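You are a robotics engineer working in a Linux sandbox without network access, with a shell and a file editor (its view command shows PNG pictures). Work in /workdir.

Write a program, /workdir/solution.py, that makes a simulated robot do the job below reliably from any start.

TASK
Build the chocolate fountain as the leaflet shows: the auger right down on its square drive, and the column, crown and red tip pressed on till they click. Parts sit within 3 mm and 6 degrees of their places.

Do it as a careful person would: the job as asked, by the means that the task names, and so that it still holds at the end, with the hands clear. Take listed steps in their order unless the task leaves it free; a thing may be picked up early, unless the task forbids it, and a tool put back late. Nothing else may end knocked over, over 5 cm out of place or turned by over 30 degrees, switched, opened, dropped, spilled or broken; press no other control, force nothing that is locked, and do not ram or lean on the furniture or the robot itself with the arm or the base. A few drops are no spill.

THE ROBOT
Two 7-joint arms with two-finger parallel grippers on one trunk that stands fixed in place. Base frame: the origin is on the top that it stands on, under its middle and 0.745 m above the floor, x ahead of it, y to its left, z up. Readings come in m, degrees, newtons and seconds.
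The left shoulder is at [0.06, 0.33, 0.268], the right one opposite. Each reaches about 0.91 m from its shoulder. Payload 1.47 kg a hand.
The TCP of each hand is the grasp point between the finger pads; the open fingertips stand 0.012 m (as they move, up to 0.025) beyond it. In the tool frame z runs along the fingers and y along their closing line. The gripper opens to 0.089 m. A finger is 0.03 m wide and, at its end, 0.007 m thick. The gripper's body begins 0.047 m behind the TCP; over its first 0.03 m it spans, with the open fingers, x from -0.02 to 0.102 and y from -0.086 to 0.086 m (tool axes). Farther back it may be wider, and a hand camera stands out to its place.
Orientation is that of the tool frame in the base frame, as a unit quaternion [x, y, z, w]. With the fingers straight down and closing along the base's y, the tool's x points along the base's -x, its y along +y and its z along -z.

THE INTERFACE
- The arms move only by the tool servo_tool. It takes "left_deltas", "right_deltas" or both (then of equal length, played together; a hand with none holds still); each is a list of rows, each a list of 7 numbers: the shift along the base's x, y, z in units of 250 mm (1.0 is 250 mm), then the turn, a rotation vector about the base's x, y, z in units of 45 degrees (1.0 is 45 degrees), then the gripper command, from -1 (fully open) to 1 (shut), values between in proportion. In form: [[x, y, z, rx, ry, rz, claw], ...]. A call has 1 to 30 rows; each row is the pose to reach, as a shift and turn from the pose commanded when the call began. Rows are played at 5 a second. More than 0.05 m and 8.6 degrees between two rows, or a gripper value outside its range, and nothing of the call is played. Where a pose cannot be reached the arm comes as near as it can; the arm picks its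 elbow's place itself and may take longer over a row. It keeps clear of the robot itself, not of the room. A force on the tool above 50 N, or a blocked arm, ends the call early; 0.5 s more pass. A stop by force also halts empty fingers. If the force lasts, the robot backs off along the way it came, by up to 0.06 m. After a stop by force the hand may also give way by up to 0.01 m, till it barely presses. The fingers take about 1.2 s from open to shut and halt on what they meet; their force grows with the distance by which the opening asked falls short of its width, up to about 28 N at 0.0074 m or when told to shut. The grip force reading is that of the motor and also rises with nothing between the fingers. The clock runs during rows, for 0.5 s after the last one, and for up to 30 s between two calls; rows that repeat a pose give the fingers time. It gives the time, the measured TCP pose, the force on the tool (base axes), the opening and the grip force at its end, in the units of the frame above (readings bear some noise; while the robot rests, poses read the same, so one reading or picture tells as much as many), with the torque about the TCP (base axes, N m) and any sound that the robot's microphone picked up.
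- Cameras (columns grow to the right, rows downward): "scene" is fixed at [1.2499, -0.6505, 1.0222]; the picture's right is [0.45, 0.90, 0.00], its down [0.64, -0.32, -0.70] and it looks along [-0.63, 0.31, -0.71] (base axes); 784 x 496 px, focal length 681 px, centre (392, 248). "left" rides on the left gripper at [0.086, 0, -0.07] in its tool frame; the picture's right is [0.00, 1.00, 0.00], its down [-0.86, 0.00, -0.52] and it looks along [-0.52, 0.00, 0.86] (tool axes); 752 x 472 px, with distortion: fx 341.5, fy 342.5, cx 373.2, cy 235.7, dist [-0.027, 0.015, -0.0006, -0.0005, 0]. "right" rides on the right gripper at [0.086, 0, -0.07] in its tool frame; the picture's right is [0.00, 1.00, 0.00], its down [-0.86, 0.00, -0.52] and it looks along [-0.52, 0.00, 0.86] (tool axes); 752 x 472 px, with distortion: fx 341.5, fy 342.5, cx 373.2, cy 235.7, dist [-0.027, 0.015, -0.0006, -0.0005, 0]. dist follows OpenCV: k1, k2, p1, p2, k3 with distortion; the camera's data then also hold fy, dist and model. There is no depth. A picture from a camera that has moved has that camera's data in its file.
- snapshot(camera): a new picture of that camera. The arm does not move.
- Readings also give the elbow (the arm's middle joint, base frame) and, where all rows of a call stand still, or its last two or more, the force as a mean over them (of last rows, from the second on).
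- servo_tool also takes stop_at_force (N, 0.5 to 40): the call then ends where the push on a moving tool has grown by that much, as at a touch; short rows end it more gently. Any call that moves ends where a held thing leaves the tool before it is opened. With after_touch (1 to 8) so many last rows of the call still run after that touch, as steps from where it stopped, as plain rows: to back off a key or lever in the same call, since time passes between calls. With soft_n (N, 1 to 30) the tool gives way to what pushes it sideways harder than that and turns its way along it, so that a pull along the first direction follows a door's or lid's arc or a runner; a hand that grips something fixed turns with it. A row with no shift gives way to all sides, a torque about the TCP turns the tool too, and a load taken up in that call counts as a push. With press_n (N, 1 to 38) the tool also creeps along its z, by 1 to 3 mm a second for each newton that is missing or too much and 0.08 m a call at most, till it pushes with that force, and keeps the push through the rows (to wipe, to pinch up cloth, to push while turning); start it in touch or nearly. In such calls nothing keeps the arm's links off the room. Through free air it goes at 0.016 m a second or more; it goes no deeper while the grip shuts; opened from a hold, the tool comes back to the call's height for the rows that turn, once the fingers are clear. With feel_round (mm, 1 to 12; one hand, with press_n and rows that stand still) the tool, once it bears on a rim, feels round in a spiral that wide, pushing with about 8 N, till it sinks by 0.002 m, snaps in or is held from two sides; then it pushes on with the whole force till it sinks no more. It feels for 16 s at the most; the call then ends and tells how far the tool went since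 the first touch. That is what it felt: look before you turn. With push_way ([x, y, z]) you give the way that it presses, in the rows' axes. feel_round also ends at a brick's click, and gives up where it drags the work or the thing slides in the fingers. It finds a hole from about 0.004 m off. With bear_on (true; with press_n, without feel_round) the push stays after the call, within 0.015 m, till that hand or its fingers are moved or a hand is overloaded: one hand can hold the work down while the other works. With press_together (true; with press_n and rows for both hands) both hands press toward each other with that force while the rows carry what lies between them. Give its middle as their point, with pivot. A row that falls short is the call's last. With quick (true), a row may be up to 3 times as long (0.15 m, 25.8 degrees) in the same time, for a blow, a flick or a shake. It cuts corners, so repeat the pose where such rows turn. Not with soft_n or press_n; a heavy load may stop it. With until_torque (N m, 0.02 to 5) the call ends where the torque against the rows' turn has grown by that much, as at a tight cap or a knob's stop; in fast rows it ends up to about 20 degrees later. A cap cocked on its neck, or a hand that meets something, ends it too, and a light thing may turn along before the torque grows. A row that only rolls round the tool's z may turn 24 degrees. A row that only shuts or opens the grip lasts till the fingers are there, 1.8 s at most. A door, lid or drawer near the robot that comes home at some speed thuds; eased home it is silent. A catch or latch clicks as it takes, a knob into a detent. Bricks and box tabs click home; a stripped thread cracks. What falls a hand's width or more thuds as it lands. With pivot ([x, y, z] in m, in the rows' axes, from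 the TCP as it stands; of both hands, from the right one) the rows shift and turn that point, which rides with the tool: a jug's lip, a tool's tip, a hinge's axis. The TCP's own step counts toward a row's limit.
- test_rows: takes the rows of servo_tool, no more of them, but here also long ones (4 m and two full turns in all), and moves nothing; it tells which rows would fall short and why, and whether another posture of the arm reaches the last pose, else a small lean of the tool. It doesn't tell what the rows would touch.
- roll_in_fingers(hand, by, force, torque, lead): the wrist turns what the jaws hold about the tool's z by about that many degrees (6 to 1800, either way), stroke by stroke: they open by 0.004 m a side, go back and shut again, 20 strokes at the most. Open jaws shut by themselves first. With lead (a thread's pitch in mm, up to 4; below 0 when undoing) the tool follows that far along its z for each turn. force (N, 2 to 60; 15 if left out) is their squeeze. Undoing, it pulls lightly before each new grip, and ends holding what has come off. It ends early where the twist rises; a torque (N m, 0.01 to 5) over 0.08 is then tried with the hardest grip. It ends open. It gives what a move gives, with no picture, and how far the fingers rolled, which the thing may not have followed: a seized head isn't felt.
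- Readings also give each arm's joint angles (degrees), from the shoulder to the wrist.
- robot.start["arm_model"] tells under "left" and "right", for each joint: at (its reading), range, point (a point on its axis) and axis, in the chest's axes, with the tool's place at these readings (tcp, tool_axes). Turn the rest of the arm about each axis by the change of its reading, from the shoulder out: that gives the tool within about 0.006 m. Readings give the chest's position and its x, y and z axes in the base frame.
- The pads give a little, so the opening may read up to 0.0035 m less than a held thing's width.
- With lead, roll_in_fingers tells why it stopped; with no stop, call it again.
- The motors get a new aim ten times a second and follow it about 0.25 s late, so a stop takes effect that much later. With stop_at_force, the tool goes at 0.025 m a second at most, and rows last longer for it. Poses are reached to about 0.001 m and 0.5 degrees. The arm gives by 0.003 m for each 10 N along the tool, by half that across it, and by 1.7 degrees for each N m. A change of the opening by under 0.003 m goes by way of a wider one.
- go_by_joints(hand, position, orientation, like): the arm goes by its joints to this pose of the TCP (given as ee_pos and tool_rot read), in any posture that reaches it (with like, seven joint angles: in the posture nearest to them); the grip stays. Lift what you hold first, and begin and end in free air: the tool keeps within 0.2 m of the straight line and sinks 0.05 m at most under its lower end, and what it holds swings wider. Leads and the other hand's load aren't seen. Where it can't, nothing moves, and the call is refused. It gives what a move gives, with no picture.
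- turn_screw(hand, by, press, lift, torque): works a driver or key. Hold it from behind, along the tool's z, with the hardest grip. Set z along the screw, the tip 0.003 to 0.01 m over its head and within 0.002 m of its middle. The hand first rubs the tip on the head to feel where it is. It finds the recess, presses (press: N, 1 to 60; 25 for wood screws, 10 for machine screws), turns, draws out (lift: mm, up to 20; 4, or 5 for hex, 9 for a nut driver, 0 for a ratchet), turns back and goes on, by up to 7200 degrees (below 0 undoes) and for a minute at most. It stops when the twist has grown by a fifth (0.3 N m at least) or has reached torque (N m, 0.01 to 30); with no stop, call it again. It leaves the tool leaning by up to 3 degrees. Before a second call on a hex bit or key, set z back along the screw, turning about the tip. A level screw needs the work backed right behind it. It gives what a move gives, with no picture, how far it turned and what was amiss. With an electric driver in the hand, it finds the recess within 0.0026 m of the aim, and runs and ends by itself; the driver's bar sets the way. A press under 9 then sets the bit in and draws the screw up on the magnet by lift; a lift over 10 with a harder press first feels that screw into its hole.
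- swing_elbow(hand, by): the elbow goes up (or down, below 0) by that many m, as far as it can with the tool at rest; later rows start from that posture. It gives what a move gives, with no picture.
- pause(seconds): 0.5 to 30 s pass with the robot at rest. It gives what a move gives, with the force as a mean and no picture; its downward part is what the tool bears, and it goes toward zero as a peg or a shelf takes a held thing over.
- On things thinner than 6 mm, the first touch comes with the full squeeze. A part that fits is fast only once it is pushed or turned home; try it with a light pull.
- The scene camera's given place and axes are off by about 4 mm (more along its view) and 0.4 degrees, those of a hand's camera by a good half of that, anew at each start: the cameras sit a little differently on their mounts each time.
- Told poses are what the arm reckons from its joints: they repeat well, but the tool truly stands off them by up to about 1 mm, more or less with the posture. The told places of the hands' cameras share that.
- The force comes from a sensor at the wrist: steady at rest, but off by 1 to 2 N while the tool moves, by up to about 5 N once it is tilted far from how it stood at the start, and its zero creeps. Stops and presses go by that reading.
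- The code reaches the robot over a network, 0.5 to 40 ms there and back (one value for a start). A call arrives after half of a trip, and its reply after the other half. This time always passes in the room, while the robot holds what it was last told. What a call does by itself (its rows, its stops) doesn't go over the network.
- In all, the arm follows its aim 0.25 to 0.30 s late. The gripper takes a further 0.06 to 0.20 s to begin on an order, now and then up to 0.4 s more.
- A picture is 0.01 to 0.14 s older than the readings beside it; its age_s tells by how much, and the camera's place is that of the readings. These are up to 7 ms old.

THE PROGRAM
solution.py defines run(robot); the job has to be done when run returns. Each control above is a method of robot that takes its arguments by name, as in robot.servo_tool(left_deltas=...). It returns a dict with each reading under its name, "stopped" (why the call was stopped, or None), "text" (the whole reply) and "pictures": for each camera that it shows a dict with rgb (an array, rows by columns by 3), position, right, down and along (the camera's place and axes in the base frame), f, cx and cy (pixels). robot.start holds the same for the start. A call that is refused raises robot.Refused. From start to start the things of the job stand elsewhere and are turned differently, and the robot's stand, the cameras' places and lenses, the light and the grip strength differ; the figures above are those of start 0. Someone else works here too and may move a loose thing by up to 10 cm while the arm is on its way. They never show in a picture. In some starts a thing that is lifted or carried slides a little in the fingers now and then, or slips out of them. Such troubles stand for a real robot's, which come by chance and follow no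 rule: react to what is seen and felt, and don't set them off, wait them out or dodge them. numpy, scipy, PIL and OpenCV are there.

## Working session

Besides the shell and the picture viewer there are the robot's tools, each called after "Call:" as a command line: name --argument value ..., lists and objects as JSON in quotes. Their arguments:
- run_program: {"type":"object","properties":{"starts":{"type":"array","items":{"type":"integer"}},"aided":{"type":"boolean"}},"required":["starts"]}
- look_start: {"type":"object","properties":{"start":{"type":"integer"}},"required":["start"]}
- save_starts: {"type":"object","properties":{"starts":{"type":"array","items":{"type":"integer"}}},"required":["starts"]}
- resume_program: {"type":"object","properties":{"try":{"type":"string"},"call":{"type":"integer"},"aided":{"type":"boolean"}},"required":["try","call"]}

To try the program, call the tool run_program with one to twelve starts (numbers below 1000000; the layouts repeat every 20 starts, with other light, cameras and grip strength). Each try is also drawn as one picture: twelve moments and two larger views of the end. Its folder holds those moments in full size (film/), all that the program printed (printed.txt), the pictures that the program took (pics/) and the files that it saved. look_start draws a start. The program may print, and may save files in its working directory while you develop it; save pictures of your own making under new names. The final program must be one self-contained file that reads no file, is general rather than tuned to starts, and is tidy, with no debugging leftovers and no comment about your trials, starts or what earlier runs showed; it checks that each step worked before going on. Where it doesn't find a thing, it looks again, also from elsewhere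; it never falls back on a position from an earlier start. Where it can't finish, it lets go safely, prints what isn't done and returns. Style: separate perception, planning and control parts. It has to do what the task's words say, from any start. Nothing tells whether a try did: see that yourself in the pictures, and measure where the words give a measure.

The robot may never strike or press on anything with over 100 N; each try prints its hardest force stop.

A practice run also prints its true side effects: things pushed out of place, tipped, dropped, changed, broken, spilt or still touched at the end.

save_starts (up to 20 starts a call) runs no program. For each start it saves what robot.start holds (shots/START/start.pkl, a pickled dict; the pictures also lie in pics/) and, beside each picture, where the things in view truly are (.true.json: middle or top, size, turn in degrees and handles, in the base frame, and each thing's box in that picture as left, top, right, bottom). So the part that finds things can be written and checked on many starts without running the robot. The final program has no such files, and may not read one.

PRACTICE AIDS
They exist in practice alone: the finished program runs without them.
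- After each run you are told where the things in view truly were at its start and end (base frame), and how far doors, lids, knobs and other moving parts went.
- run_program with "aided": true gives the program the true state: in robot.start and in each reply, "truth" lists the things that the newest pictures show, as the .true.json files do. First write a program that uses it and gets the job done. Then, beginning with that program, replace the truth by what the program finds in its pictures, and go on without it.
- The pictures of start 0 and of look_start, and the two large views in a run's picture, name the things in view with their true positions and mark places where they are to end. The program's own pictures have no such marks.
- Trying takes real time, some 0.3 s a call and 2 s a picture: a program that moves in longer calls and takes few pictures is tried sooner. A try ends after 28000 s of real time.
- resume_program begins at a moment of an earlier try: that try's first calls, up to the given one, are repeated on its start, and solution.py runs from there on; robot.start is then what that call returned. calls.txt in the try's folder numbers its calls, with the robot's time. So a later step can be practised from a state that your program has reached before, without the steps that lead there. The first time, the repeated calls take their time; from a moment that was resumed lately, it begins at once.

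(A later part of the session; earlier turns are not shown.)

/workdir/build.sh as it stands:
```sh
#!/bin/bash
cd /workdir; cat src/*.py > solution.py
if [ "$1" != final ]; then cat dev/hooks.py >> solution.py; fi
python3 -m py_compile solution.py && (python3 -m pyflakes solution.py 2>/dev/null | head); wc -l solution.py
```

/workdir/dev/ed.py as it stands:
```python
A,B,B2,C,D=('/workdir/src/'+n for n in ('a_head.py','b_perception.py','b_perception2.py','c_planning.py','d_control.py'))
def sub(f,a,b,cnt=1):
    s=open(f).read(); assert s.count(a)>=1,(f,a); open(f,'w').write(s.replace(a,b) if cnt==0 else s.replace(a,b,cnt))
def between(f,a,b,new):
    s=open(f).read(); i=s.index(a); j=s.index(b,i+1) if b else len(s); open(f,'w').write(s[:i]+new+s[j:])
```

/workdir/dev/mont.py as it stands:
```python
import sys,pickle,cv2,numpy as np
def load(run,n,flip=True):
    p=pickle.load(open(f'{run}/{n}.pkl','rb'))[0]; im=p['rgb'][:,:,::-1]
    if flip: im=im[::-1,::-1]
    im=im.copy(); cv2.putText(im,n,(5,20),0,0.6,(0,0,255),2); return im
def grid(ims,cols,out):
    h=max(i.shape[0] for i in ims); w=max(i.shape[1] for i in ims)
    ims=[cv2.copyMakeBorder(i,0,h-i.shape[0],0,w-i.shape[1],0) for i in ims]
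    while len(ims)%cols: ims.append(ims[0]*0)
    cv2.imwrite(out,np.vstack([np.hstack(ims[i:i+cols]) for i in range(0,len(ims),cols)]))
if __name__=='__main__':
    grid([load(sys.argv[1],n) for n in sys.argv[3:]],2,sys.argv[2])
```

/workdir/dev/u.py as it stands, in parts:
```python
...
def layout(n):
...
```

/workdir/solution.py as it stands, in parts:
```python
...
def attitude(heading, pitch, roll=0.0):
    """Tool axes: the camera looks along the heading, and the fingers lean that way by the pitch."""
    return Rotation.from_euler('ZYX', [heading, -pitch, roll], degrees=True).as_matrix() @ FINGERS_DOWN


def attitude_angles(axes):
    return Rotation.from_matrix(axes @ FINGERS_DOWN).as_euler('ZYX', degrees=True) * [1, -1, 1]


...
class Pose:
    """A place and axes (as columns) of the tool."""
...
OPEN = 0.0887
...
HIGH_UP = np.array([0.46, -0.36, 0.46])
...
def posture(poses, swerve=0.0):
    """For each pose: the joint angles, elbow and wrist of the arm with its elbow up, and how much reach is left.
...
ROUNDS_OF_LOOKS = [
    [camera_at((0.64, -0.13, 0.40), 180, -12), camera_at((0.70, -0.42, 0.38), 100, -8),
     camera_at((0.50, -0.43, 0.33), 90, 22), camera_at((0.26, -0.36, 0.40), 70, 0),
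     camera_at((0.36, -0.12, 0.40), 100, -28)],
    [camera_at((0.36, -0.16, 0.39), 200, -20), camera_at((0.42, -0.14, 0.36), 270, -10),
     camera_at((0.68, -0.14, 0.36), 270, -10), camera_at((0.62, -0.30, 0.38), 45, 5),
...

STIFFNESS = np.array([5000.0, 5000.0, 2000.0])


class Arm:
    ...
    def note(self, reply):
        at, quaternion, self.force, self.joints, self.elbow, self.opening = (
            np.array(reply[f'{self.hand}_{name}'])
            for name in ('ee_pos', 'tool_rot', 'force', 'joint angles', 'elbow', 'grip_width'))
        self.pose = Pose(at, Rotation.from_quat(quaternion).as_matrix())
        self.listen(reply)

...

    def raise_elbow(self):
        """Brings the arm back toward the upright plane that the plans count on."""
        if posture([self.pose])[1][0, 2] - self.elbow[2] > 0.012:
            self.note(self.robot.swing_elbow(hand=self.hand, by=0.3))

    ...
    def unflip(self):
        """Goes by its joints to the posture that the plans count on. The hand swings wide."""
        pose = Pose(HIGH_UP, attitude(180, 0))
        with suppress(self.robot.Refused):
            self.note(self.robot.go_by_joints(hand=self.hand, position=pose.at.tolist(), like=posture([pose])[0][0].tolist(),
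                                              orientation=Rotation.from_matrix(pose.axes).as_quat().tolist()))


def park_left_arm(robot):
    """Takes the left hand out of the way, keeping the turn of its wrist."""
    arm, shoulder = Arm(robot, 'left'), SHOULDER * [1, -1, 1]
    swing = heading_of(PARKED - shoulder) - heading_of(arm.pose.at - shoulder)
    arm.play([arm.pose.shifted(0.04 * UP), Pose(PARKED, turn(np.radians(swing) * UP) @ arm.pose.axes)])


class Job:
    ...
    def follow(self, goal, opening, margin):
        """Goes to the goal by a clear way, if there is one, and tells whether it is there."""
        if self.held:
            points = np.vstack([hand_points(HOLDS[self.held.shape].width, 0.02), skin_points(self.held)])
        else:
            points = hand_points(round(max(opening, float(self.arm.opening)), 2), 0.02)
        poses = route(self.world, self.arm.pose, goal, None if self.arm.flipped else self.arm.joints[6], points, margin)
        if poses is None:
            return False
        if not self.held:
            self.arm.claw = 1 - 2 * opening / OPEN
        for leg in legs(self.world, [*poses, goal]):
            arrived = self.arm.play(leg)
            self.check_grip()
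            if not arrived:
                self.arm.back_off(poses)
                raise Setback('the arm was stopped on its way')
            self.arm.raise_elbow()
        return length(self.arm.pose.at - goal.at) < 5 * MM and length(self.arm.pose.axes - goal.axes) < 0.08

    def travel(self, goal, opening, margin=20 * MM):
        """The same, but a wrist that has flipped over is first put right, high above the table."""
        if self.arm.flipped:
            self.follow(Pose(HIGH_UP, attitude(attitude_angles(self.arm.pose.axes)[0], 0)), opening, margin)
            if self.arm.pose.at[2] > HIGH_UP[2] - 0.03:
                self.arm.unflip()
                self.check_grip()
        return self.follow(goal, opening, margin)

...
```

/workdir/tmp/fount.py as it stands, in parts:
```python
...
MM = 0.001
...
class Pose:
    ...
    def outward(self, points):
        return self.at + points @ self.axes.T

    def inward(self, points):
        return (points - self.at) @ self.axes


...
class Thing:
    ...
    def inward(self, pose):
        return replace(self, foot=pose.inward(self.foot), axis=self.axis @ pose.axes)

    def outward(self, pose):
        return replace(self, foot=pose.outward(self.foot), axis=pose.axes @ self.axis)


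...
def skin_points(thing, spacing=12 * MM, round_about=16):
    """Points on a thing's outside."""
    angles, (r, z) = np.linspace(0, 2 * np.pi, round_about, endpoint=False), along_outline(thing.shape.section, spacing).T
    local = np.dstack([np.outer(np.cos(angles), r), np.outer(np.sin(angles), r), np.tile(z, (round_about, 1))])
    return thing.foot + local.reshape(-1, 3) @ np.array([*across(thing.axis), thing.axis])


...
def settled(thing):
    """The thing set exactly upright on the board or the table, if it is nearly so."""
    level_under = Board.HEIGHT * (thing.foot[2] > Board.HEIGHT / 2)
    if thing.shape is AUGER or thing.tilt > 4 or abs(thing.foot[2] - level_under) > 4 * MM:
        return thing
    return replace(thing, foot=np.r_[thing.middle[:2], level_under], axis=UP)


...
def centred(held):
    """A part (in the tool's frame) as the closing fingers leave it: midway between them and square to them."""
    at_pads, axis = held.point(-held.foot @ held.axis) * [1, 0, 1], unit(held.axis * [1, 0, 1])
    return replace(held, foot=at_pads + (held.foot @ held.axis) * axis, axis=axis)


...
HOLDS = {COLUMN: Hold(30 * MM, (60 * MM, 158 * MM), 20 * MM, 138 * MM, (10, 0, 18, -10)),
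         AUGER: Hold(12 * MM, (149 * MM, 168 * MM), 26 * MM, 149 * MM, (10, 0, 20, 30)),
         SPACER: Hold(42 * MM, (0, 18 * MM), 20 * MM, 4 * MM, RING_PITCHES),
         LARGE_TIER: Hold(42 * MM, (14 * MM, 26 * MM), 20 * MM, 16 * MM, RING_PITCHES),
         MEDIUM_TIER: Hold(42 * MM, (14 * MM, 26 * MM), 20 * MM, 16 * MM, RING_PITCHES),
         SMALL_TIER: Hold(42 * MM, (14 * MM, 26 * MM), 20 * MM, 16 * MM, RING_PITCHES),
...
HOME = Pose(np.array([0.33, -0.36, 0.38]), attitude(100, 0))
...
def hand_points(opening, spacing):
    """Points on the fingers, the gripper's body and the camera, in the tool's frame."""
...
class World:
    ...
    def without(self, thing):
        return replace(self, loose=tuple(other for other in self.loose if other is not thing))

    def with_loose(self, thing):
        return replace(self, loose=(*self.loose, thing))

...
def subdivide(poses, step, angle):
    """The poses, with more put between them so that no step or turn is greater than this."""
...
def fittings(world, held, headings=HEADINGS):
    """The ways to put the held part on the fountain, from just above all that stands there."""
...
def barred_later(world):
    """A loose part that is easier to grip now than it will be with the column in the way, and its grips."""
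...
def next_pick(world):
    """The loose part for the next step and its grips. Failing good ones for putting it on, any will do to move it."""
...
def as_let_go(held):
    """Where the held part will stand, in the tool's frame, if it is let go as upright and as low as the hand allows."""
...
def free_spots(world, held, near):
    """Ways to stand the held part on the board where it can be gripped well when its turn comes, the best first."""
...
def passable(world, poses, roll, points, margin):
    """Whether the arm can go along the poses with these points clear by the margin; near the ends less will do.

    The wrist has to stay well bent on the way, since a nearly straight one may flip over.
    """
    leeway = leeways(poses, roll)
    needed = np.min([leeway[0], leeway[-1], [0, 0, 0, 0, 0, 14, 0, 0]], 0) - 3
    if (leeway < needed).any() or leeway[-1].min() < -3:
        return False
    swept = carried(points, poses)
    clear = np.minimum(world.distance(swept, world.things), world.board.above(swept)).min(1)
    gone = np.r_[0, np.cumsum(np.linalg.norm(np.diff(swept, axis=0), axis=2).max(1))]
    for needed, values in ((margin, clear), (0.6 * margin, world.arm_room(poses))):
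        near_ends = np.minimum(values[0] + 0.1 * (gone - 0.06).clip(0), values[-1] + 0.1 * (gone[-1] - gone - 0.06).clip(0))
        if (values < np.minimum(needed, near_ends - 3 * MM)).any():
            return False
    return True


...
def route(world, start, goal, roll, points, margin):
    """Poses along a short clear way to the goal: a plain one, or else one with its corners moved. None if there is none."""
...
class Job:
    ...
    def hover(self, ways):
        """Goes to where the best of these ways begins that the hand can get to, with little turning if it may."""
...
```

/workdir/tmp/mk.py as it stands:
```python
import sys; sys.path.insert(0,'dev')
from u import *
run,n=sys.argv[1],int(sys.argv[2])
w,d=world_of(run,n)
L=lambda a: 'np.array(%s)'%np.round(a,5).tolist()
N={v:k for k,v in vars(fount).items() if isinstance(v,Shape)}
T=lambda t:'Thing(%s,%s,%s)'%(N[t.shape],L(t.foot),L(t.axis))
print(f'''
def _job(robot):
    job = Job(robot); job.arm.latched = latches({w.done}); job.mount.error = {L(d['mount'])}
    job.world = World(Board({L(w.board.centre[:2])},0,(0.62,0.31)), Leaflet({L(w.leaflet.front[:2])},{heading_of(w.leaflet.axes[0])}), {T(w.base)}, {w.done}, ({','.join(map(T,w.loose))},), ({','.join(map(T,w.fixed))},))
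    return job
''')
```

```bash
cd /workdir && cat > tmp/e3.py <<'EOF'
import sys; sys.path.insert(0, 'dev')
from ed import *
between(D, '    def raise_elbow(self):', 'def park_left_arm', '''    def repose(self, pose):
        """Goes by its joints to this pose, in the posture that the plans count on."""
        with suppress(self.robot.Refused):
            self.note(self.robot.go_by_joints(hand=self.hand, position=pose.at.tolist(), like=posture([pose])[0][0].tolist(),
                                              orientation=Rotation.from_matrix(pose.axes).as_quat().tolist()))

    def right_elbow(self):
        """Brings back an elbow that has gone past straight, or out of the upright plane that the plans count on."""
        if self.joints[3] < STRAIGHT_ELBOW - 6:
            self.repose(self.pose)
        if posture([self.pose])[1][0, 2] - self.elbow[2] > 0.012:
            self.note(self.robot.swing_elbow(hand=self.hand, by=0.3))

    @property
    def flipped(self):
        return self.joints[5] < 0


''')
sub(D, 'self.arm.raise_elbow()', 'self.arm.right_elbow()')
sub(D, 'self.arm.unflip()', 'self.arm.repose(Pose(HIGH_UP, attitude(180, 0)))')
sub(D, 'def right_elbow', 'def mind_elbow'); sub(D, 'self.arm.right_elbow()', 'self.arm.mind_elbow()')
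sub(D, 'STIFFNESS = np.array([5000.0, 5000.0, 2000.0])\n', 'STIFFNESS = np.array([5000.0, 5000.0, 2000.0])\nSTRAIGHT_ELBOW = 23\n')
EOF
python3 tmp/e3.py && ls dev && ./build.sh && OMP_NUM_THREADS=1 python3 tmp/mk.py 034_start528 30 >> solution.py && cat >> solution.py <<'EOF'
def _run(robot):
    job = _job(robot); job.arm.mind_elbow(); print(job.arm.pose.at * 1e3, attitude_angles(job.arm.pose.axes), job.arm.joints)
    for pose in ROUNDS_OF_LOOKS[0][:2]:
        print(job.travel(pose, OPEN), job.arm.joints)
EOF
grep -h "follow<" runs/031_*/log.txt runs/01[89]_*/log.txt runs/02[02]_*/log.txt | grep -o "q \[[^]]*\]" | tr -d 'q[],' | awk '{b=int($4/5)*5; c[b]++} END{for(k in c) print k, c[k]}' | sort -n | head -10
```

```text
bench0.py
drops.py
ed.py
film.py
fits.py
fk.py
geo.py
hooks.py
kin.py
lg.py
lib0.py
mont.py
pic.py
slides.py
u.py
vis0.py
2259 solution.py
15 1
20 3
25 4
30 11
35 12
40 30
45 55
50 160
55 167
60 397
```

Call:
resume_program --try "033_start528" --call 150

```text
start 528: the program ran to its end; ended at 280 s after 6 calls; force stops 0; side effects: none; picture: runs/037_start528/film.png
truly, at the start (base frame, m): white auger middle [0.72, -0.085, 0.099], turned 0.0 degrees; brown spacer middle [0.22, -0.234, 0.019], turned 33.0 degrees; large fountain tier middle [0.38, -0.1, 0.023], turned 0.0 degrees; brown spacer middle [0.324, -0.37, 0.014], turned -34.0 degrees; medium fountain tier middle [0.587, -0.065, 0.023], turned 175.0 degrees; brown spacer middle [0.766, -0.153, 0.019], turned -49.0 degrees; small fountain tier middle [0.18, -0.024, 0.019], turned -23.0 degrees; fountain column middle [0.205, -0.31, 0.091], turned 165.0 degrees; copper crown middle [0.648, -0.346, 0.019], turned 121.0 degrees; red auger tip middle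 [0.671, -0.145, 0.02], turned -119.0 degrees; chocolate fountain base middle [0.49, -0.255, 0.052], turned 0.0 degrees; chocolate fountain leaflet middle [0.576, 0.107, 0.133], turned 2.0 degrees; blue party board middle [0.49, -0.195, 0.028], turned 0.0 degrees
truly, at the end (base frame, m): white auger middle [0.49, -0.255, 0.153], turned 1.0 degrees; large fountain tier middle [0.49, -0.255, 0.115], turned 45.0 degrees; medium fountain tier middle [0.49, -0.255, 0.159], turned 131.0 degrees; brown spacer middle [0.706, -0.222, 0.019], turned -52.0 degrees; small fountain tier middle [0.18, -0.024, 0.019], turned -23.0 degrees; fountain column middle [0.49, -0.255, 0.145], turned 165.0 degrees; copper crown middle [0.648, -0.346, 0.019], turned 121.0 degrees; red auger tip middle [0.671, -0.145, 0.02], turned -119.0 degrees; chocolate fountain base middle [0.49, -0.255, 0.052], turned 0.0 degrees; blue party board middle [0.49, -0.195, 0.028], turned 0.0 degrees
[ 643.7 -143.9  315.3] [140.8   8.6  -0.3] [13.4 37.3  2.6 49.6  5.6 97.8 55.4]
True [ 17.    4.3   6.5 101.2  -5.9  63.3  25.4]
True [ 7.3 31.3 -8.9 63.6 -3.3 83.8 79.7]
t 279.9 wall 9 looks 0
```

```bash
cd /workdir && cat > tmp/t4.py <<'EOF'
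import sys; sys.path.insert(0,'dev')
from u import *
tot=none=0; worst=[]; rows=0
def go(w,a,b,held,opening,tag):
    global tot,none,rows
    pts=np.vstack([hand_points(HOLDS[held.shape].width,0.02),skin_points(held)]) if held else hand_points(round(opening,2),0.02)
    P=route(w,a,b,posture([a])[0][0,6],pts,20*MM); tot+=1
    if P is None: none+=1; bad.append(tag); return False
    P=subdivide([a,*P,b],0.01,4); r=posture(P)[3]; worst.append((r.min()*1e3,min(r[0],r[-1])*1e3,tag)); rows+=len(P); return True
def hov(w,a,ways,held,tag):
    ways=sorted(ways,key=lambda way:-way.merit-0.02*np.trace(way.hover.axes.T@a.axes))
    for k,way in enumerate(ways[:10]):
        if go(w,a,way.hover,held,way.opening,tag): return way
    print('NO WAY',tag); return ways[0]
bad=[]
for n in range(int(sys.argv[1]),20,2):
    w=layout(n); at=ROUNDS_OF_LOOKS[0][-1]
    for _ in range(16):
        if w.done==10: break
        th,ways=barred_later(w) if w.done==0 else (None,[])
        if not ways: th,ways=next_pick(w)
        g=hov(w,at,ways,None,(n,w.done,'pick')); go(w,g.hover,ROUNDS_OF_LOOKS[0][0],None,OPEN,(n,w.done,'pick>look'))
        held=centred(th.inward(g.pose)); w=w.without(th); ways=fittings(w,held)
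        if ways:
            f=hov(w,g.hover,ways,held,(n,w.done,'put')); w=replace(w,done=w.done+1)
        else:
            st=as_let_go(held); f=hov(w,g.hover,free_spots(w,st,g.hover.at),held,(n,w.done,'down')); w=w.with_loose(settled(st.outward(f.pose)))
        at=f.hover; go(w,at,ROUNDS_OF_LOOKS[0][0],None,OPEN,(n,w.done,'put>look'))
    L=[*ROUNDS_OF_LOOKS[0],*ROUNDS_OF_LOOKS[1],ROUNDS_OF_LOOKS[0][0]]
    for a,b in zip(L,L[1:]): go(w,a,b,None,OPEN,(n,'looks'))
    go(w,at,HOME,None,OPEN,(n,'home'))
worst.sort(); print(tot,none,'rows',rows,'below0',sum(x[0]<0 for x in worst),[(round(a),round(b),c) for a,b,c in worst[:6]]); print(bad)
EOF
export OMP_NUM_THREADS=1; time (python3 tmp/t4.py 0 > tmp/a0.txt & sleep 2; python3 tmp/t4.py 1 > tmp/a1.txt; wait); cat tmp/a0.txt tmp/a1.txt
python3 - <<'EOF'
import sys; sys.path.insert(0,'dev')
from ed import *
sub(C, '''    The wrist has to stay well bent on the way, since a nearly straight one may flip over.
''', '''    Wrist and elbow have to stay well bent on the way, since a nearly straight joint may flip over.
''')
sub(C, "[0, 0, 0, 0, 0, 14, 0, 0]], 0) - 3\n", "[0, 0, 0, 0, 0, 14, 0, 4]], 0) - [3, 3, 3, 3, 3, 3, 3, 1]\n")
EOF
time (python3 tmp/t4.py 0 > tmp/b0.txt & sleep 2; python3 tmp/t4.py 1 > tmp/b1.txt; wait); cat tmp/b0.txt tmp/b1.txt
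```

```text
518 0 rows 21421 below0 5 [(-7, 13, (2, 1, 'pick>look')), (-5, 13, (2, 1, 'pick')), (-1, 50, (18, 1, 'pick>look')), (-1, 48, (0, 6, 'pick>look')), (0, 6, (2, 0, 'down')), (5, 5, (6, 5, 'pick'))]
[]
539 1 rows 24051 below0 18 [(-8, 17, (9, 0, 'down')), (-7, 24, (7, 0, 'pick')), (-7, 13, (1, 1, 'pick>look')), (-7, 13, (5, 1, 'pick>look')), (-7, 13, (9, 1, 'pick>look')), (-7, 13, (13, 1, 'pick>look'))]
[(5, 0, 'down')]
518 0 rows 21601 below0 0 [(5, 5, (6, 5, 'pick')), (5, 5, (6, 5, 'pick>look')), (5, 5, (6, 5, 'put')), (6, 6, (2, 0, 'down')), (6, 6, (2, 0, 'pick')), (6, 6, (2, 0, 'pick>look'))]
[]
539 1 rows 25319 below0 0 [(1, 1, (17, 9, 'pick')), (1, 1, (17, 9, 'pick>look')), (1, 1, (17, 9, 'put')), (5, 5, (17, 6, 'pick')), (5, 5, (17, 6, 'pick>look')), (5, 5, (17, 6, 'put'))]
[(5, 0, 'down')]
real	3m7.050s
user	4m42.634s
sys	0m0.490s

real	2m55.187s
user	4m31.118s
sys	0m0.423s
```

```bash
cd /workdir && ./build.sh final && cp -r src src_v10 && cp solution.py tmp/final_v10.py && md5sum solution.py && tail -12 solution.py && diff tmp/final_v9.py solution.py
```

```text
2119 solution.py
ea1aee02f9108891bc9fa3d2db3e99d0  solution.py

def run(robot):
    park_left_arm(robot)
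    job = Job(robot)
    try:
        job.build()
    except (Unfinished, robot.Refused) as reason:
        left = ', '.join(step.shape.name for step in STEPS[job.world.done:])
        print(f'Not finished: {reason}. Still to be put on: {left or "nothing"}.')
    else:
        print('The fountain is built.')
    job.withdraw()
1565c1565
<     The wrist has to stay well bent on the way, since a nearly straight one may flip over.
---
>     Wrist and elbow have to stay well bent on the way, since a nearly straight joint may flip over.
1568c1568
<     needed = np.min([leeway[0], leeway[-1], [0, 0, 0, 0, 0, 14, 0, 0]], 0) - 3
---
>     needed = np.min([leeway[0], leeway[-1], [0, 0, 0, 0, 0, 14, 0, 4]], 0) - [3, 3, 3, 3, 3, 3, 3, 1]
1643a1644
> STRAIGHT_ELBOW = 23
1723,1724c1724,1733
<     def raise_elbow(self):
<         """Brings the arm back toward the upright plane that the plans count on."""
---
>     def repose(self, pose):
>         """Goes by its joints to this pose, in the posture that the plans count on."""
>         with suppress(self.robot.Refused):
>             self.note(self.robot.go_by_joints(hand=self.hand, position=pose.at.tolist(), like=posture([pose])[0][0].tolist(),
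>                                               orientation=Rotation.from_matrix(pose.axes).as_quat().tolist()))
> 
>     def mind_elbow(self):
>         """Brings back an elbow that has gone past straight, or out of the upright plane that the plans count on."""
>         if self.joints[3] < STRAIGHT_ELBOW - 6:
>             self.repose(self.pose)
1732,1738d1740
<     def unflip(self):
<         """Goes by its joints to the posture that the plans count on. The hand swings wide."""
<         pose = Pose(HIGH_UP, attitude(180, 0))
<         with suppress(self.robot.Refused):
<             self.note(self.robot.go_by_joints(hand=self.hand, position=pose.at.tolist(), like=posture([pose])[0][0].tolist(),
<                                               orientation=Rotation.from_matrix(pose.axes).as_quat().tolist()))
< 
1822c1824
<             self.arm.raise_elbow()
---
>             self.arm.mind_elbow()
1830c1832
<                 self.arm.unflip()
---
>                 self.arm.repose(Pose(HIGH_UP, attitude(180, 0)))
```

Call:
run_program --starts '[601,605,607,608,609,610,611,612,613,617]'

```text
start 601: the program ran to its end; ended at 720 s after 441 calls; force stops 0; side effects: none; picture: runs/038_start601/film.png
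truly, at the start (base frame, m): white auger middle [0.82, -0.085, 0.099], turned 0.0 degrees; brown spacer middle [0.311, -0.26, 0.019], turned -165.0 degrees; large fountain tier middle [0.48, -0.1, 0.023], turned 0.0 degrees; brown spacer middle [0.347, -0.172, 0.019], turned 64.0 degrees; medium fountain tier middle [0.702, -0.091, 0.023], turned 74.0 degrees; brown spacer middle [0.731, -0.375, 0.009], turned 118.0 degrees; small fountain tier middle [0.308, -0.018, 0.019], turned 173.0 degrees; fountain column middle [0.37, -0.38, 0.081], turned -67.0 degrees; copper crown middle [0.732, -0.213, 0.019], turned -22.0 degrees; red auger tip middle [0.605, -0.107, 0.02], turned 41.0 degrees; chocolate fountain leaflet middle [0.692, 0.104, 0.133], turned 1.0 degrees; chocolate fountain base middle [0.59, -0.255, 0.052], turned 0.0 degrees; blue party board middle [0.59, -0.195, 0.028], turned 0.0 degrees
truly, at the end (base frame, m): white auger middle [0.59, -0.255, 0.153], turned 92.0 degrees; brown spacer middle [0.591, -0.256, 0.093], turned 166.0 degrees; large fountain tier middle [0.59, -0.256, 0.115], turned 0.0 degrees; brown spacer middle [0.59, -0.256, 0.181], turned 97.0 degrees; medium fountain tier middle [0.59, -0.256, 0.159], turned 46.0 degrees; small fountain tier middle [0.59, -0.256, 0.203], turned 98.0 degrees; fountain column middle [0.591, -0.256, 0.145], turned -68.0 degrees; copper crown middle [0.591, -0.256, 0.227], turned 37.0 degrees; red auger tip middle [0.605, -0.107, 0.02], turned 41.0 degrees; chocolate fountain base middle [0.59, -0.255, 0.052], turned 0.0 degrees
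Looking again: the crown does not click.
Looking again: the crown does not click.
Looking again: the crown does not click.
Looking again: the crown does not click.
Looking again: the crown does not click.
Looking again: the crown does not click.
Looking again: the crown does not click.
Not finished: the crown does not click. Still to be put on: crown, red tip.

start 605: the program ran to its end; ended at 434 s after 245 calls; force stops 0; side effects: none; picture: runs/038_start605/film.png
truly, at the start (base frame, m): white auger middle [0.82, -0.085, 0.099], turned 0.0 degrees; brown spacer middle [0.587, -0.047, 0.019], turned 122.0 degrees; large fountain tier middle [0.48, -0.1, 0.023], turned 0.0 degrees; brown spacer middle [0.361, -0.37, 0.014], turned 88.0 degrees; medium fountain tier middle [0.68, -0.095, 0.023], turned 0.0 degrees; brown spacer middle [0.885, -0.137, 0.019], turned -64.0 degrees; small fountain tier middle [0.303, -0.139, 0.023], turned 68.0 degrees; fountain column middle [0.346, -0.261, 0.091], turned -73.0 degrees; copper crown middle [0.737, -0.37, 0.014], turned -121.0 degrees; red auger tip middle [0.769, -0.241, 0.02], turned -129.0 degrees; chocolate fountain leaflet middle [0.607, 0.103, 0.133], turned 0.0 degrees; chocolate fountain base middle [0.59, -0.255, 0.052], turned 0.0 degrees; blue party board middle [0.59, -0.195, 0.028], turned 0.0 degrees
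truly, at the end (base frame, m): white auger middle [0.59, -0.255, 0.153], turned 92.0 degrees; brown spacer middle [0.59, -0.255, 0.181], turned 78.0 degrees; large fountain tier middle [0.59, -0.255, 0.115], turned -15.0 degrees; brown spacer middle [0.591, -0.255, 0.093], turned 148.0 degrees; medium fountain tier middle [0.59, -0.254, 0.159], turned -15.0 degrees; brown spacer middle [0.59, -0.255, 0.137], turned 162.0 degrees; small fountain tier middle [0.59, -0.255, 0.203], turned 70.0 degrees; fountain column middle [0.59, -0.255, 0.145], turned -73.0 degrees; copper crown middle [0.59, -0.255, 0.227], turned -105.0 degrees; red auger tip middle [0.59, -0.255, 0.242], turned -128.0 degrees; chocolate fountain base middle [0.59, -0.255, 0.052], turned 0.0 degrees
The fountain is built.

start 607: the program ran to its end; ended at 427 s after 235 calls; force stops 0; side effects: none; picture: runs/038_start607/film.png
truly, at the start (base frame, m): white auger middle [0.72, -0.085, 0.099], turned 0.0 degrees; brown spacer middle [0.357, -0.289, 0.019], turned 175.0 degrees; large fountain tier middle [0.38, -0.1, 0.023], turned 0.0 degrees; brown spacer middle [0.152, -0.122, 0.009], turned 85.0 degrees; medium fountain tier middle [0.781, -0.291, 0.023], turned -108.0 degrees; brown spacer middle [0.81, -0.163, 0.016], turned -92.0 degrees; small fountain tier middle [0.252, -0.125, 0.023], turned 174.0 degrees; fountain column middle [0.311, -0.235, 0.091], turned -174.0 degrees; copper crown middle [0.645, -0.305, 0.019], turned 0.0 degrees; red auger tip middle [0.678, -0.13, 0.02], turned 45.0 degrees; chocolate fountain base middle [0.49, -0.255, 0.052], turned 0.0 degrees; chocolate fountain leaflet middle [0.511, 0.141, 0.133], turned 4.0 degrees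; blue party board middle [0.49, -0.195, 0.028], turned 0.0 degrees
truly, at the end (base frame, m): white auger middle [0.49, -0.255, 0.153], turned -6.0 degrees; brown spacer middle [0.49, -0.255, 0.137], turned 175.0 degrees; large fountain tier middle [0.491, -0.255, 0.115], turned 0.0 degrees; medium fountain tier middle [0.491, -0.255, 0.159], turned -107.0 degrees; brown spacer middle [0.49, -0.255, 0.093], turned -173.0 degrees; small fountain tier middle [0.49, -0.254, 0.203], turned -137.0 degrees; fountain column middle [0.49, -0.255, 0.145], turned -178.0 degrees; copper crown middle [0.49, -0.255, 0.227], turned 0.0 degrees; red auger tip middle [0.49, -0.255, 0.243], turned 45.0 degrees; chocolate fountain base middle [0.49, -0.255, 0.052], turned 0.0 degrees; chocolate fountain leaflet middle [0.511, 0.141, 0.133], turned 4.0 degrees; blue party board middle [0.49, -0.195, 0.028], turned 0.0 degrees
The fountain is built.

start 608: the program ran to its end; ended at 367 s after 217 calls; force stops 0; side effects: none; picture: runs/038_start608/film.png
truly, at the start (base frame, m): white auger middle [0.72, -0.085, 0.099], turned 0.0 degrees; brown spacer middle [0.22, -0.234, 0.019], turned 33.0 degrees; large fountain tier middle [0.38, -0.1, 0.023], turned 0.0 degrees; brown spacer middle [0.324, -0.37, 0.014], turned -34.0 degrees; medium fountain tier middle [0.587, -0.065, 0.023], turned 175.0 degrees; brown spacer middle [0.766, -0.153, 0.019], turned -49.0 degrees; small fountain tier middle [0.18, -0.024, 0.019], turned -23.0 degrees; fountain column middle [0.205, -0.31, 0.091], turned 165.0 degrees; copper crown middle [0.648, -0.346, 0.019], turned 121.0 degrees; red auger tip middle [0.671, -0.145, 0.02], turned -119.0 degrees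; chocolate fountain leaflet middle [0.576, 0.107, 0.133], turned 2.0 degrees; chocolate fountain base middle [0.49, -0.255, 0.052], turned 0.0 degrees; blue party board middle [0.49, -0.195, 0.028], turned 0.0 degrees
truly, at the end (base frame, m): white auger middle [0.49, -0.255, 0.153], turned -4.0 degrees; large fountain tier middle [0.49, -0.256, 0.115], turned 45.0 degrees; medium fountain tier middle [0.491, -0.255, 0.159], turned 130.0 degrees; brown spacer middle [0.49, -0.255, 0.181], turned -52.0 degrees; small fountain tier middle [0.49, -0.256, 0.203], turned -34.0 degrees; fountain column middle [0.49, -0.255, 0.145], turned 165.0 degrees; copper crown middle [0.49, -0.255, 0.227], turned 121.0 degrees; red auger tip middle [0.49, -0.255, 0.242], turned -119.0 degrees; chocolate fountain base middle [0.49, -0.255, 0.052], turned 0.0 degrees; blue party board middle [0.49, -0.195, 0.028], turned 0.0 degrees
The fountain is built.

start 609: the program ran to its end; ended at 486 s after 287 calls; force stops 0; side effects: none; picture: runs/038_start609/film.png
truly, at the start (base frame, m): white auger middle [0.82, -0.085, 0.099], turned 0.0 degrees; brown spacer middle [0.294, -0.165, 0.019], turned -81.0 degrees; large fountain tier middle [0.48, -0.1, 0.023], turned 0.0 degrees; brown spacer middle [0.452, -0.318, 0.019], turned -65.0 degrees; medium fountain tier middle [0.68, -0.095, 0.023], turned 0.0 degrees; brown spacer middle [0.862, -0.21, 0.019], turned 28.0 degrees; small fountain tier middle [0.313, -0.025, 0.02], turned -111.0 degrees; fountain column middle [0.388, -0.332, 0.091], turned -40.0 degrees; copper crown middle [0.774, -0.278, 0.019], turned -18.0 degrees; red auger tip middle [0.706, -0.209, 0.02], turned -75.0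 degrees; chocolate fountain leaflet middle [0.705, 0.12, 0.133], turned -5.0 degrees; chocolate fountain base middle [0.59, -0.255, 0.052], turned 0.0 degrees; blue party board middle [0.59, -0.195, 0.028], turned 0.0 degrees
truly, at the end (base frame, m): white auger middle [0.59, -0.255, 0.153], turned 86.0 degrees; large fountain tier middle [0.59, -0.255, 0.115], turned 0.0 degrees; brown spacer middle [0.59, -0.255, 0.181], turned -79.0 degrees; medium fountain tier middle [0.59, -0.256, 0.159], turned -15.0 degrees; brown spacer middle [0.59, -0.255, 0.137], turned -69.0 degrees; small fountain tier middle [0.59, -0.255, 0.203], turned -118.0 degrees; fountain column middle [0.59, -0.255, 0.145], turned -39.0 degrees; copper crown middle [0.59, -0.255, 0.227], turned -18.0 degrees; red auger tip middle [0.59, -0.255, 0.242], turned -104.0 degrees; chocolate fountain base middle [0.59, -0.255, 0.052], turned 0.0 degrees
Looking again: the small tier is not in the fingers.
The fountain is built.

start 610: the program ran to its end; ended at 368 s after 212 calls; force stops 0; side effects: none; picture: runs/038_start610/film.png
truly, at the start (base frame, m): white auger middle [0.72, -0.085, 0.099], turned 0.0 degrees; brown spacer middle [0.162, -0.241, 0.014], turned 72.0 degrees; large fountain tier middle [0.38, -0.1, 0.023], turned 0.0 degrees; brown spacer middle [0.154, -0.057, 0.009], turned 113.0 degrees; medium fountain tier middle [0.58, -0.095, 0.023], turned 0.0 degrees; brown spacer middle [0.778, -0.136, 0.019], turned 113.0 degrees; small fountain tier middle [0.256, -0.14, 0.023], turned 86.0 degrees; fountain column middle [0.225, -0.274, 0.091], turned 135.0 degrees; copper crown middle [0.645, -0.263, 0.019], turned 112.0 degrees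; red auger tip middle [0.674, -0.168, 0.02], turned 65.0 degrees; chocolate fountain leaflet middle [0.509, 0.146, 0.133], turned -9.0 degrees; blue party board middle [0.49, -0.195, 0.028], turned 0.0 degrees; chocolate fountain base middle [0.49, -0.255, 0.052], turned 0.0 degrees
truly, at the end (base frame, m): white auger middle [0.491, -0.254, 0.153], turned 0.0 degrees; large fountain tier middle [0.49, -0.256, 0.115], turned 0.0 degrees; medium fountain tier middle [0.491, -0.255, 0.159], turned 0.0 degrees; brown spacer middle [0.49, -0.255, 0.181], turned 97.0 degrees; small fountain tier middle [0.49, -0.255, 0.203], turned 89.0 degrees; fountain column middle [0.49, -0.255, 0.145], turned 135.0 degrees; copper crown middle [0.49, -0.255, 0.227], turned 111.0 degrees; red auger tip middle [0.491, -0.254, 0.243], turned 65.0 degrees; chocolate fountain base middle [0.49, -0.255, 0.052], turned 0.0 degrees; chocolate fountain leaflet middle [0.509, 0.146, 0.133], turned -9.0 degrees; blue party board middle [0.49, -0.195, 0.028], turned 0.0 degrees
The fountain is built.

start 611: the program ran to its end; ended at 399 s after 226 calls; force stops 0; side effects: none; picture: runs/038_start611/film.png
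truly, at the start (base frame, m): white auger middle [0.72, -0.085, 0.099], turned 0.0 degrees; brown spacer middle [0.289, -0.369, 0.014], turned -4.0 degrees; large fountain tier middle [0.296, -0.119, 0.023], turned 85.0 degrees; brown spacer middle [0.486, -0.056, 0.019], turned 122.0 degrees; medium fountain tier middle [0.58, -0.095, 0.023], turned 0.0 degrees; brown spacer middle [0.684, -0.205, 0.019], turned 122.0 degrees; small fountain tier middle [0.163, -0.137, 0.02], turned -43.0 degrees; fountain column middle [0.33, -0.302, 0.091], turned -151.0 degrees; copper crown middle [0.676, -0.358, 0.016], turned 137.0 degrees; red auger tip middle [0.628, -0.168, 0.02], turned -20.0 degrees; chocolate fountain base middle [0.49, -0.255, 0.052], turned 0.0 degrees; chocolate fountain leaflet middle [0.59, 0.134, 0.133], turned -13.0 degrees; blue party board middle [0.49, -0.195, 0.028], turned 0.0 degrees
truly, at the end (base frame, m): white auger middle [0.49, -0.255, 0.153], turned 0.0 degrees; large fountain tier middle [0.49, -0.255, 0.115], turned 85.0 degrees; brown spacer middle [0.49, -0.254, 0.093], turned 108.0 degrees; medium fountain tier middle [0.49, -0.255, 0.159], turned 0.0 degrees; brown spacer middle [0.49, -0.255, 0.181], turned 114.0 degrees; small fountain tier middle [0.49, -0.254, 0.203], turned -27.0 degrees; fountain column middle [0.49, -0.255, 0.145], turned -151.0 degrees; copper crown middle [0.49, -0.255, 0.227], turned 135.0 degrees; red auger tip middle [0.49, -0.255, 0.242], turned -18.0 degrees; chocolate fountain base middle [0.49, -0.255, 0.052], turned 0.0 degrees; blue party board middle [0.49, -0.195, 0.028], turned 0.0 degrees
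Looking again: the spacer is not where it was.
The fountain is built.

start 612: the program ran to its end; ended at 418 s after 225 calls; force stops 0; side effects: none; picture: runs/038_start612/film.png
truly, at the start (base frame, m): white auger middle [0.72, -0.085, 0.099], turned 0.0 degrees; brown spacer middle [0.168, -0.126, 0.015], turned -175.0 degrees; large fountain tier middle [0.306, -0.203, 0.023], turned 173.0 degrees; brown spacer middle [0.206, -0.359, 0.016], turned 126.0 degrees; medium fountain tier middle [0.561, -0.09, 0.023], turned 16.0 degrees; brown spacer middle [0.792, -0.03, 0.015], turned -119.0 degrees; small fountain tier middle [0.283, -0.063, 0.023], turned -72.0 degrees; fountain column middle [0.436, -0.381, 0.081], turned -132.0 degrees; copper crown middle [0.653, -0.259, 0.019], turned 125.0 degrees; red auger tip middle [0.699, -0.153, 0.02], turned 7.0 degrees; chocolate fountain leaflet middle [0.487, 0.105, 0.133], turned -1.0 degrees; chocolate fountain base middle [0.49, -0.255, 0.052], turned 0.0 degrees; blue party board middle [0.49, -0.195, 0.028], turned 0.0 degrees
truly, at the end (base frame, m): white auger middle [0.49, -0.256, 0.153], turned -2.0 degrees; large fountain tier middle [0.49, -0.255, 0.115], turned 173.0 degrees; medium fountain tier middle [0.491, -0.255, 0.159], turned -14.0 degrees; brown spacer middle [0.49, -0.255, 0.137], turned -74.0 degrees; small fountain tier middle [0.49, -0.255, 0.203], turned -72.0 degrees; fountain column middle [0.49, -0.255, 0.145], turned -132.0 degrees; copper crown middle [0.49, -0.255, 0.227], turned 125.0 degrees; red auger tip middle [0.49, -0.256, 0.243], turned 6.0 degrees; chocolate fountain base middle [0.49, -0.255, 0.052], turned 0.0 degrees; chocolate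 fountain leaflet middle [0.487, 0.105, 0.133], turned -1.0 degrees; blue party board middle [0.49, -0.195, 0.028], turned 0.0 degrees
Looking again: the spacer is not where it was.
The fountain is built.

start 613: the program ran to its end; ended at 437 s after 254 calls; force stops 0; side effects: none; picture: runs/038_start613/film.png
truly, at the start (base frame, m): white auger middle [0.82, -0.085, 0.099], turned 0.0 degrees; brown spacer middle [0.587, -0.075, 0.019], turned -35.0 degrees; large fountain tier middle [0.48, -0.1, 0.023], turned 0.0 degrees; brown spacer middle [0.329, -0.15, 0.019], turned 21.0 degrees; medium fountain tier middle [0.707, -0.075, 0.023], turned -3.0 degrees; brown spacer middle [0.838, -0.153, 0.019], turned 176.0 degrees; small fountain tier middle [0.244, -0.092, 0.017], turned -103.0 degrees; fountain column middle [0.418, -0.3, 0.091], turned -98.0 degrees; copper crown middle [0.775, -0.292, 0.019], turned -55.0 degrees; red auger tip middle [0.732, -0.195, 0.02], turned -41.0 degrees; chocolate fountain leaflet middle [0.625, 0.146, 0.133], turned 13.0 degrees; chocolate fountain base middle [0.59, -0.255, 0.052], turned 0.0 degrees; blue party board middle [0.59, -0.195, 0.028], turned 0.0 degrees
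truly, at the end (base frame, m): white auger middle [0.59, -0.255, 0.153], turned 94.0 degrees; brown spacer middle [0.59, -0.254, 0.181], turned -65.0 degrees; large fountain tier middle [0.59, -0.256, 0.115], turned -15.0 degrees; brown spacer middle [0.59, -0.254, 0.093], turned 21.0 degrees; medium fountain tier middle [0.59, -0.255, 0.159], turned -1.0 degrees; brown spacer middle [0.59, -0.256, 0.137], turned 54.0 degrees; small fountain tier middle [0.591, -0.255, 0.203], turned -57.0 degrees; fountain column middle [0.59, -0.255, 0.145], turned -100.0 degrees; copper crown middle [0.59, -0.255, 0.227], turned -57.0 degrees; red auger tip middle [0.59, -0.255, 0.242], turned -41.0 degrees; chocolate fountain base middle [0.59, -0.255, 0.052], turned 0.0 degrees
The fountain is built.

start 617: the program ran to its end; ended at 503 s after 269 calls; force stops 0; side effects: none; picture: runs/038_start617/film.png
truly, at the start (base frame, m): white auger middle [0.82, -0.085, 0.099], turned 0.0 degrees; brown spacer middle [0.268, -0.274, 0.015], turned 89.0 degrees; large fountain tier middle [0.48, -0.1, 0.023], turned 0.0 degrees; brown spacer middle [0.29, -0.152, 0.019], turned -126.0 degrees; medium fountain tier middle [0.712, -0.101, 0.023], turned -90.0 degrees; brown spacer middle [0.845, 0.001, 0.009], turned -91.0 degrees; small fountain tier middle [0.306, -0.01, 0.018], turned 25.0 degrees; fountain column middle [0.43, -0.281, 0.091], turned -144.0 degrees; copper crown middle [0.774, -0.275, 0.019], turned -45.0 degrees; red auger tip middle [0.724, -0.19, 0.02], turned -114.0 degrees; chocolate fountain leaflet middle [0.583, 0.09, 0.133], turned 0.0 degrees; chocolate fountain base middle [0.59, -0.255, 0.052], turned 0.0 degrees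; blue party board middle [0.59, -0.195, 0.028], turned 0.0 degrees
truly, at the end (base frame, m): white auger middle [0.59, -0.256, 0.153], turned 90.0 degrees; brown spacer middle [0.59, -0.255, 0.093], turned 156.0 degrees; large fountain tier middle [0.59, -0.255, 0.115], turned -30.0 degrees; brown spacer middle [0.59, -0.255, 0.137], turned -42.0 degrees; medium fountain tier middle [0.59, -0.255, 0.159], turned -120.0 degrees; brown spacer middle [0.591, -0.255, 0.181], turned -82.0 degrees; small fountain tier middle [0.591, -0.256, 0.203], turned 29.0 degrees; fountain column middle [0.59, -0.255, 0.145], turned -144.0 degrees; copper crown middle [0.59, -0.255, 0.227], turned -45.0 degrees; red auger tip middle [0.59, -0.256, 0.243], turned -115.0 degrees; chocolate fountain base middle [0.59, -0.255, 0.052], turned 0.0 degrees
Looking again: the spacer is not in the fingers.
The fountain is built.
```

```bash
cd /workdir && sed -n 1,300p runs/038_start601/calls.txt | awk '{printf "%s:%s%s ", $1, $2, ($4=="snapshot"?"*":($4=="servo_tool"?"":"("$4")"))}'; echo; ls runs/038_start601/film; grep -n "HOVER\|HEARD\|SETBACK" runs/031_start3181/log.txt | cut -c1-120 | head -50
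```

```text
1:2.2 2:8.2 3:8.2* 4:10.6 5:11.8 6:12.8(swing_elbow) 7:13.9 8:13.9* 9:16.3 10:16.3* 11:18.3 12:19.4 13:19.4* 14:22.0 15:22.0* 16:46.6 17:47.7 18:48.8 19:48.8* 20:49.9 21:53.1 22:53.1* 23:55.1 24:56.5 25:65.0 26:69.2 27:69.2* 28:70.5 29:73.8 30:75.0 31:76.1 32:82.0 33:82.0* 34:83.1 35:86.2 36:86.2* 37:87.7 38:89.1 39:92.1 40:92.1* 41:93.5 42:96.3 43:99.3 44:100.3 45:101.2 46:102.2 47:103.1 48:103.2* 49:104.6 50:105.9 51:107.0 52:108.2 53:109.5 54:110.7 55:112.0 56:112.7 57:112.7* 58:113.9 59:117.1 60:117.1* 61:118.3 62:119.8 63:121.4 64:124.7 65:125.7(swing_elbow) 66:129.9 67:130.9(swing_elbow) 68:132.3 69:133.3(swing_elbow) 70:134.4 71:138.6 72:140.5(swing_elbow) 73:141.9 74:142.7 75:142.7* 76:144.2 77:147.0 78:153.2 79:154.2 80:155.4 81:157.9 82:159.8 83:161.6 84:162.3 85:166.4 86:167.6 87:172.5 88:172.5* 89:173.6 90:176.8 91:176.8* 92:178.8 93:180.2 94:183.7 95:183.7* 96:185.1 97:187.9 98:188.9 99:194.6 100:195.8 101:197.7 102:198.9 103:198.9* 104:201.6 105:203.4 106:204.5 107:211.1 108:211.8 109:211.8* 110:212.9 111:216.1 112:216.1* 113:217.8 114:219.2 115:222.3 116:222.3* 117:223.7 118:226.5 119:231.6 120:233.6 121:234.8 122:234.8* 123:237.3 124:243.0 125:244.1 126:245.3 127:246.4 128:247.6 129:249.9 130:250.0* 131:251.0 132:254.2 133:254.2* 134:256.2 135:257.6 136:260.9 137:260.9* 138:262.2 139:265.0 140:266.7 141:268.0 142:269.5 143:273.1 144:275.3 145:276.5 146:276.5* 147:278.8 148:284.1 149:285.2 150:286.4 151:290.5 152:290.5* 153:291.6 154:294.8 155:294.8* 156:296.8 157:298.2 158:301.2 159:301.2* 160:302.6 161:305.4 162:308.8 163:310.9 164:312.1 165:312.1* 166:314.2 167:318.2 168:318.2* 169:319.3 170:322.5 171:322.5* 172:323.5 173:325.6 174:327.0 175:330.5 176:330.5* 177:331.8 178:334.6 179:336.9 180:339.0 181:340.2 182:340.2* 183:342.0 184:343.4 185:344.6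 186:345.8 187:347.9 188:347.9* 189:349.0 190:352.1 191:352.1* 192:353.2 193:355.1 194:356.7 195:360.5 196:361.7 197:361.7* 198:363.9 199:366.7 200:368.3 201:370.3 202:371.4 203:371.4* 204:373.1 205:377.3 206:377.3* 207:378.4 208:381.6 209:381.6* 210:383.6 211:385.0 212:387.5 213:388.7 214:389.5 215:389.5* 216:391.0 217:393.0 218:395.2 219:396.2 220:397.1 221:398.1 222:399.0 223:400.0 224:400.9 225:401.9 226:402.9 227:403.8 228:404.8 229:405.7 230:406.7 231:407.6 232:408.8 233:408.8* 234:410.3 235:412.3 236:413.1 237:416.8 238:418.1 239:419.1 240:420.0 241:421.0 242:421.9 243:422.9 244:423.8 245:424.8 246:425.7 247:426.7 248:427.6 249:428.6 250:429.6 251:430.7 252:432.2(pause) 253:435.4 254:435.4* 255:437.1 256:438.3 257:439.6 258:440.3 259:440.3* 260:442.7 261:442.7* 262:444.5 263:445.6 264:445.7* 265:448.0 266:448.1* 267:457.7 268:459.3 269:463.2 270:464.6 271:465.6 272:466.5 273:467.5 274:468.4 275:469.4 276:470.3 277:471.3 278:472.2 279:473.2 280:474.2 281:475.1 282:476.2 283:477.7(pause) 284:481.7 285:481.7* 286:483.5 287:484.6 288:485.8 289:486.5 290:486.5* 291:488.9 292:488.9* 293:490.7 294:491.9 295:493.2(swing_elbow) 296:493.2* 297:496.4 298:496.4* 299:506.4 300:507.1 
00_0s.png
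01_47s.png
02_82s.png
03_105s.png
04_132s.png
05_173s.png
06_235s.png
07_291s.png
08_362s.png
09_448s.png
10_592s.png
11_720s.png
34: 47.6 #19 HOVER take k 0 merit 1.65 slack 18.0
45: 67.8 #27 HOVER set_down k 2 merit 3.60 slack 14.7
53: 80.1 #33 HOVER take k 0 merit 2.00 slack 17.2
64: 92.1 #41 HOVER put_on k 3 merit 2.00 slack 22.0
73:101.7 #47 move<press<go_home [ 590.2 -256.3  228.7] [104.6  10.2  -0.2] F [-1.3 -0.4  2.9] w29.7 q   foot[ 590.6 -253
93:122.2 #64 HOVER take k 0 merit 1.32 slack 13.0
111:148.7 #79 HOVER put_on k 12 merit 3.86 slack 3.6
123:167.6 #87 HOVER feel_top<seat_auger<secure k 2 merit 2.00 slack 21.2
128:178.2 #91 HOVER take k 3 merit 1.99 slack 10.1
139:189.9 #99 HOVER put_on k 2 merit 2.00 slack 6.2
158:217.2 #112 HOVER take k 1 merit 2.00 slack 10.8
168:228.2 #119 HOVER put_on k 7 merit 2.00 slack 16.2
189:256.8 #134 HOVER take k 0 merit 2.00 slack 6.6
200:268.8 #142 HOVER put_on k 0 merit 2.00 slack 11.2
218:294.2 #154 HOVER take k 0 merit 1.66 slack 11.4
228:305.2 #161 HOVER put_on k 7 merit 2.00 slack 18.2
243:322.3 #170 HOVER take k 0 merit 1.72 slack 10.1
254:334.1 #178 HOVER put_on k 4 merit 2.00 slack 12.0
272:351.6 #190 HOVER take k 4 merit 2.00 slack 13.2
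283:364.0 #198 HOVER put_on k 3 merit 2.00 slack 19.2
298:378.8 #207 HOVER take k 0 merit 1.92 slack 17.4
310:391.6 #216 SETBACK the crown is not in the fingers
332:415.6 #231 HOVER take k 0 merit 1.92 slack 17.4
343:427.8 #239 HOVER put_on k 5 merit 2.00 slack 22.0
353:435.6 #246 move<press<go_home [ 591.8 -258.7  248.1] [120.3  15.4  -0. ] F [-0.3 -1.4  2.5] w55.6 q   foot[ 591.7 -2
363:445.3 #253 HOVER take k 0 merit 2.00 slack 12.1
373:455.2 #260 HOVER  k 12 merit 2.00 slack 3.8
380:461.8 #265 SETBACK the red tip is not in the fingers
407:498.7 #283 HOVER take k 0 merit 0.77 slack 0.7
420:509.8 #291 HOVER put_on k 4 merit 2.00 slack 7.4
433:519.1 #300 move<press<go_home [ 592.3 -261.5  268.7] [105.   30.2  -0.1] F [ 0.5 -0.3  5.5] w17.5 q   foot[ 591.8 -2
441:525.0 #305 HOVER feel_top<seat_auger<secure k 3 merit 2.00 slack 21.2
```

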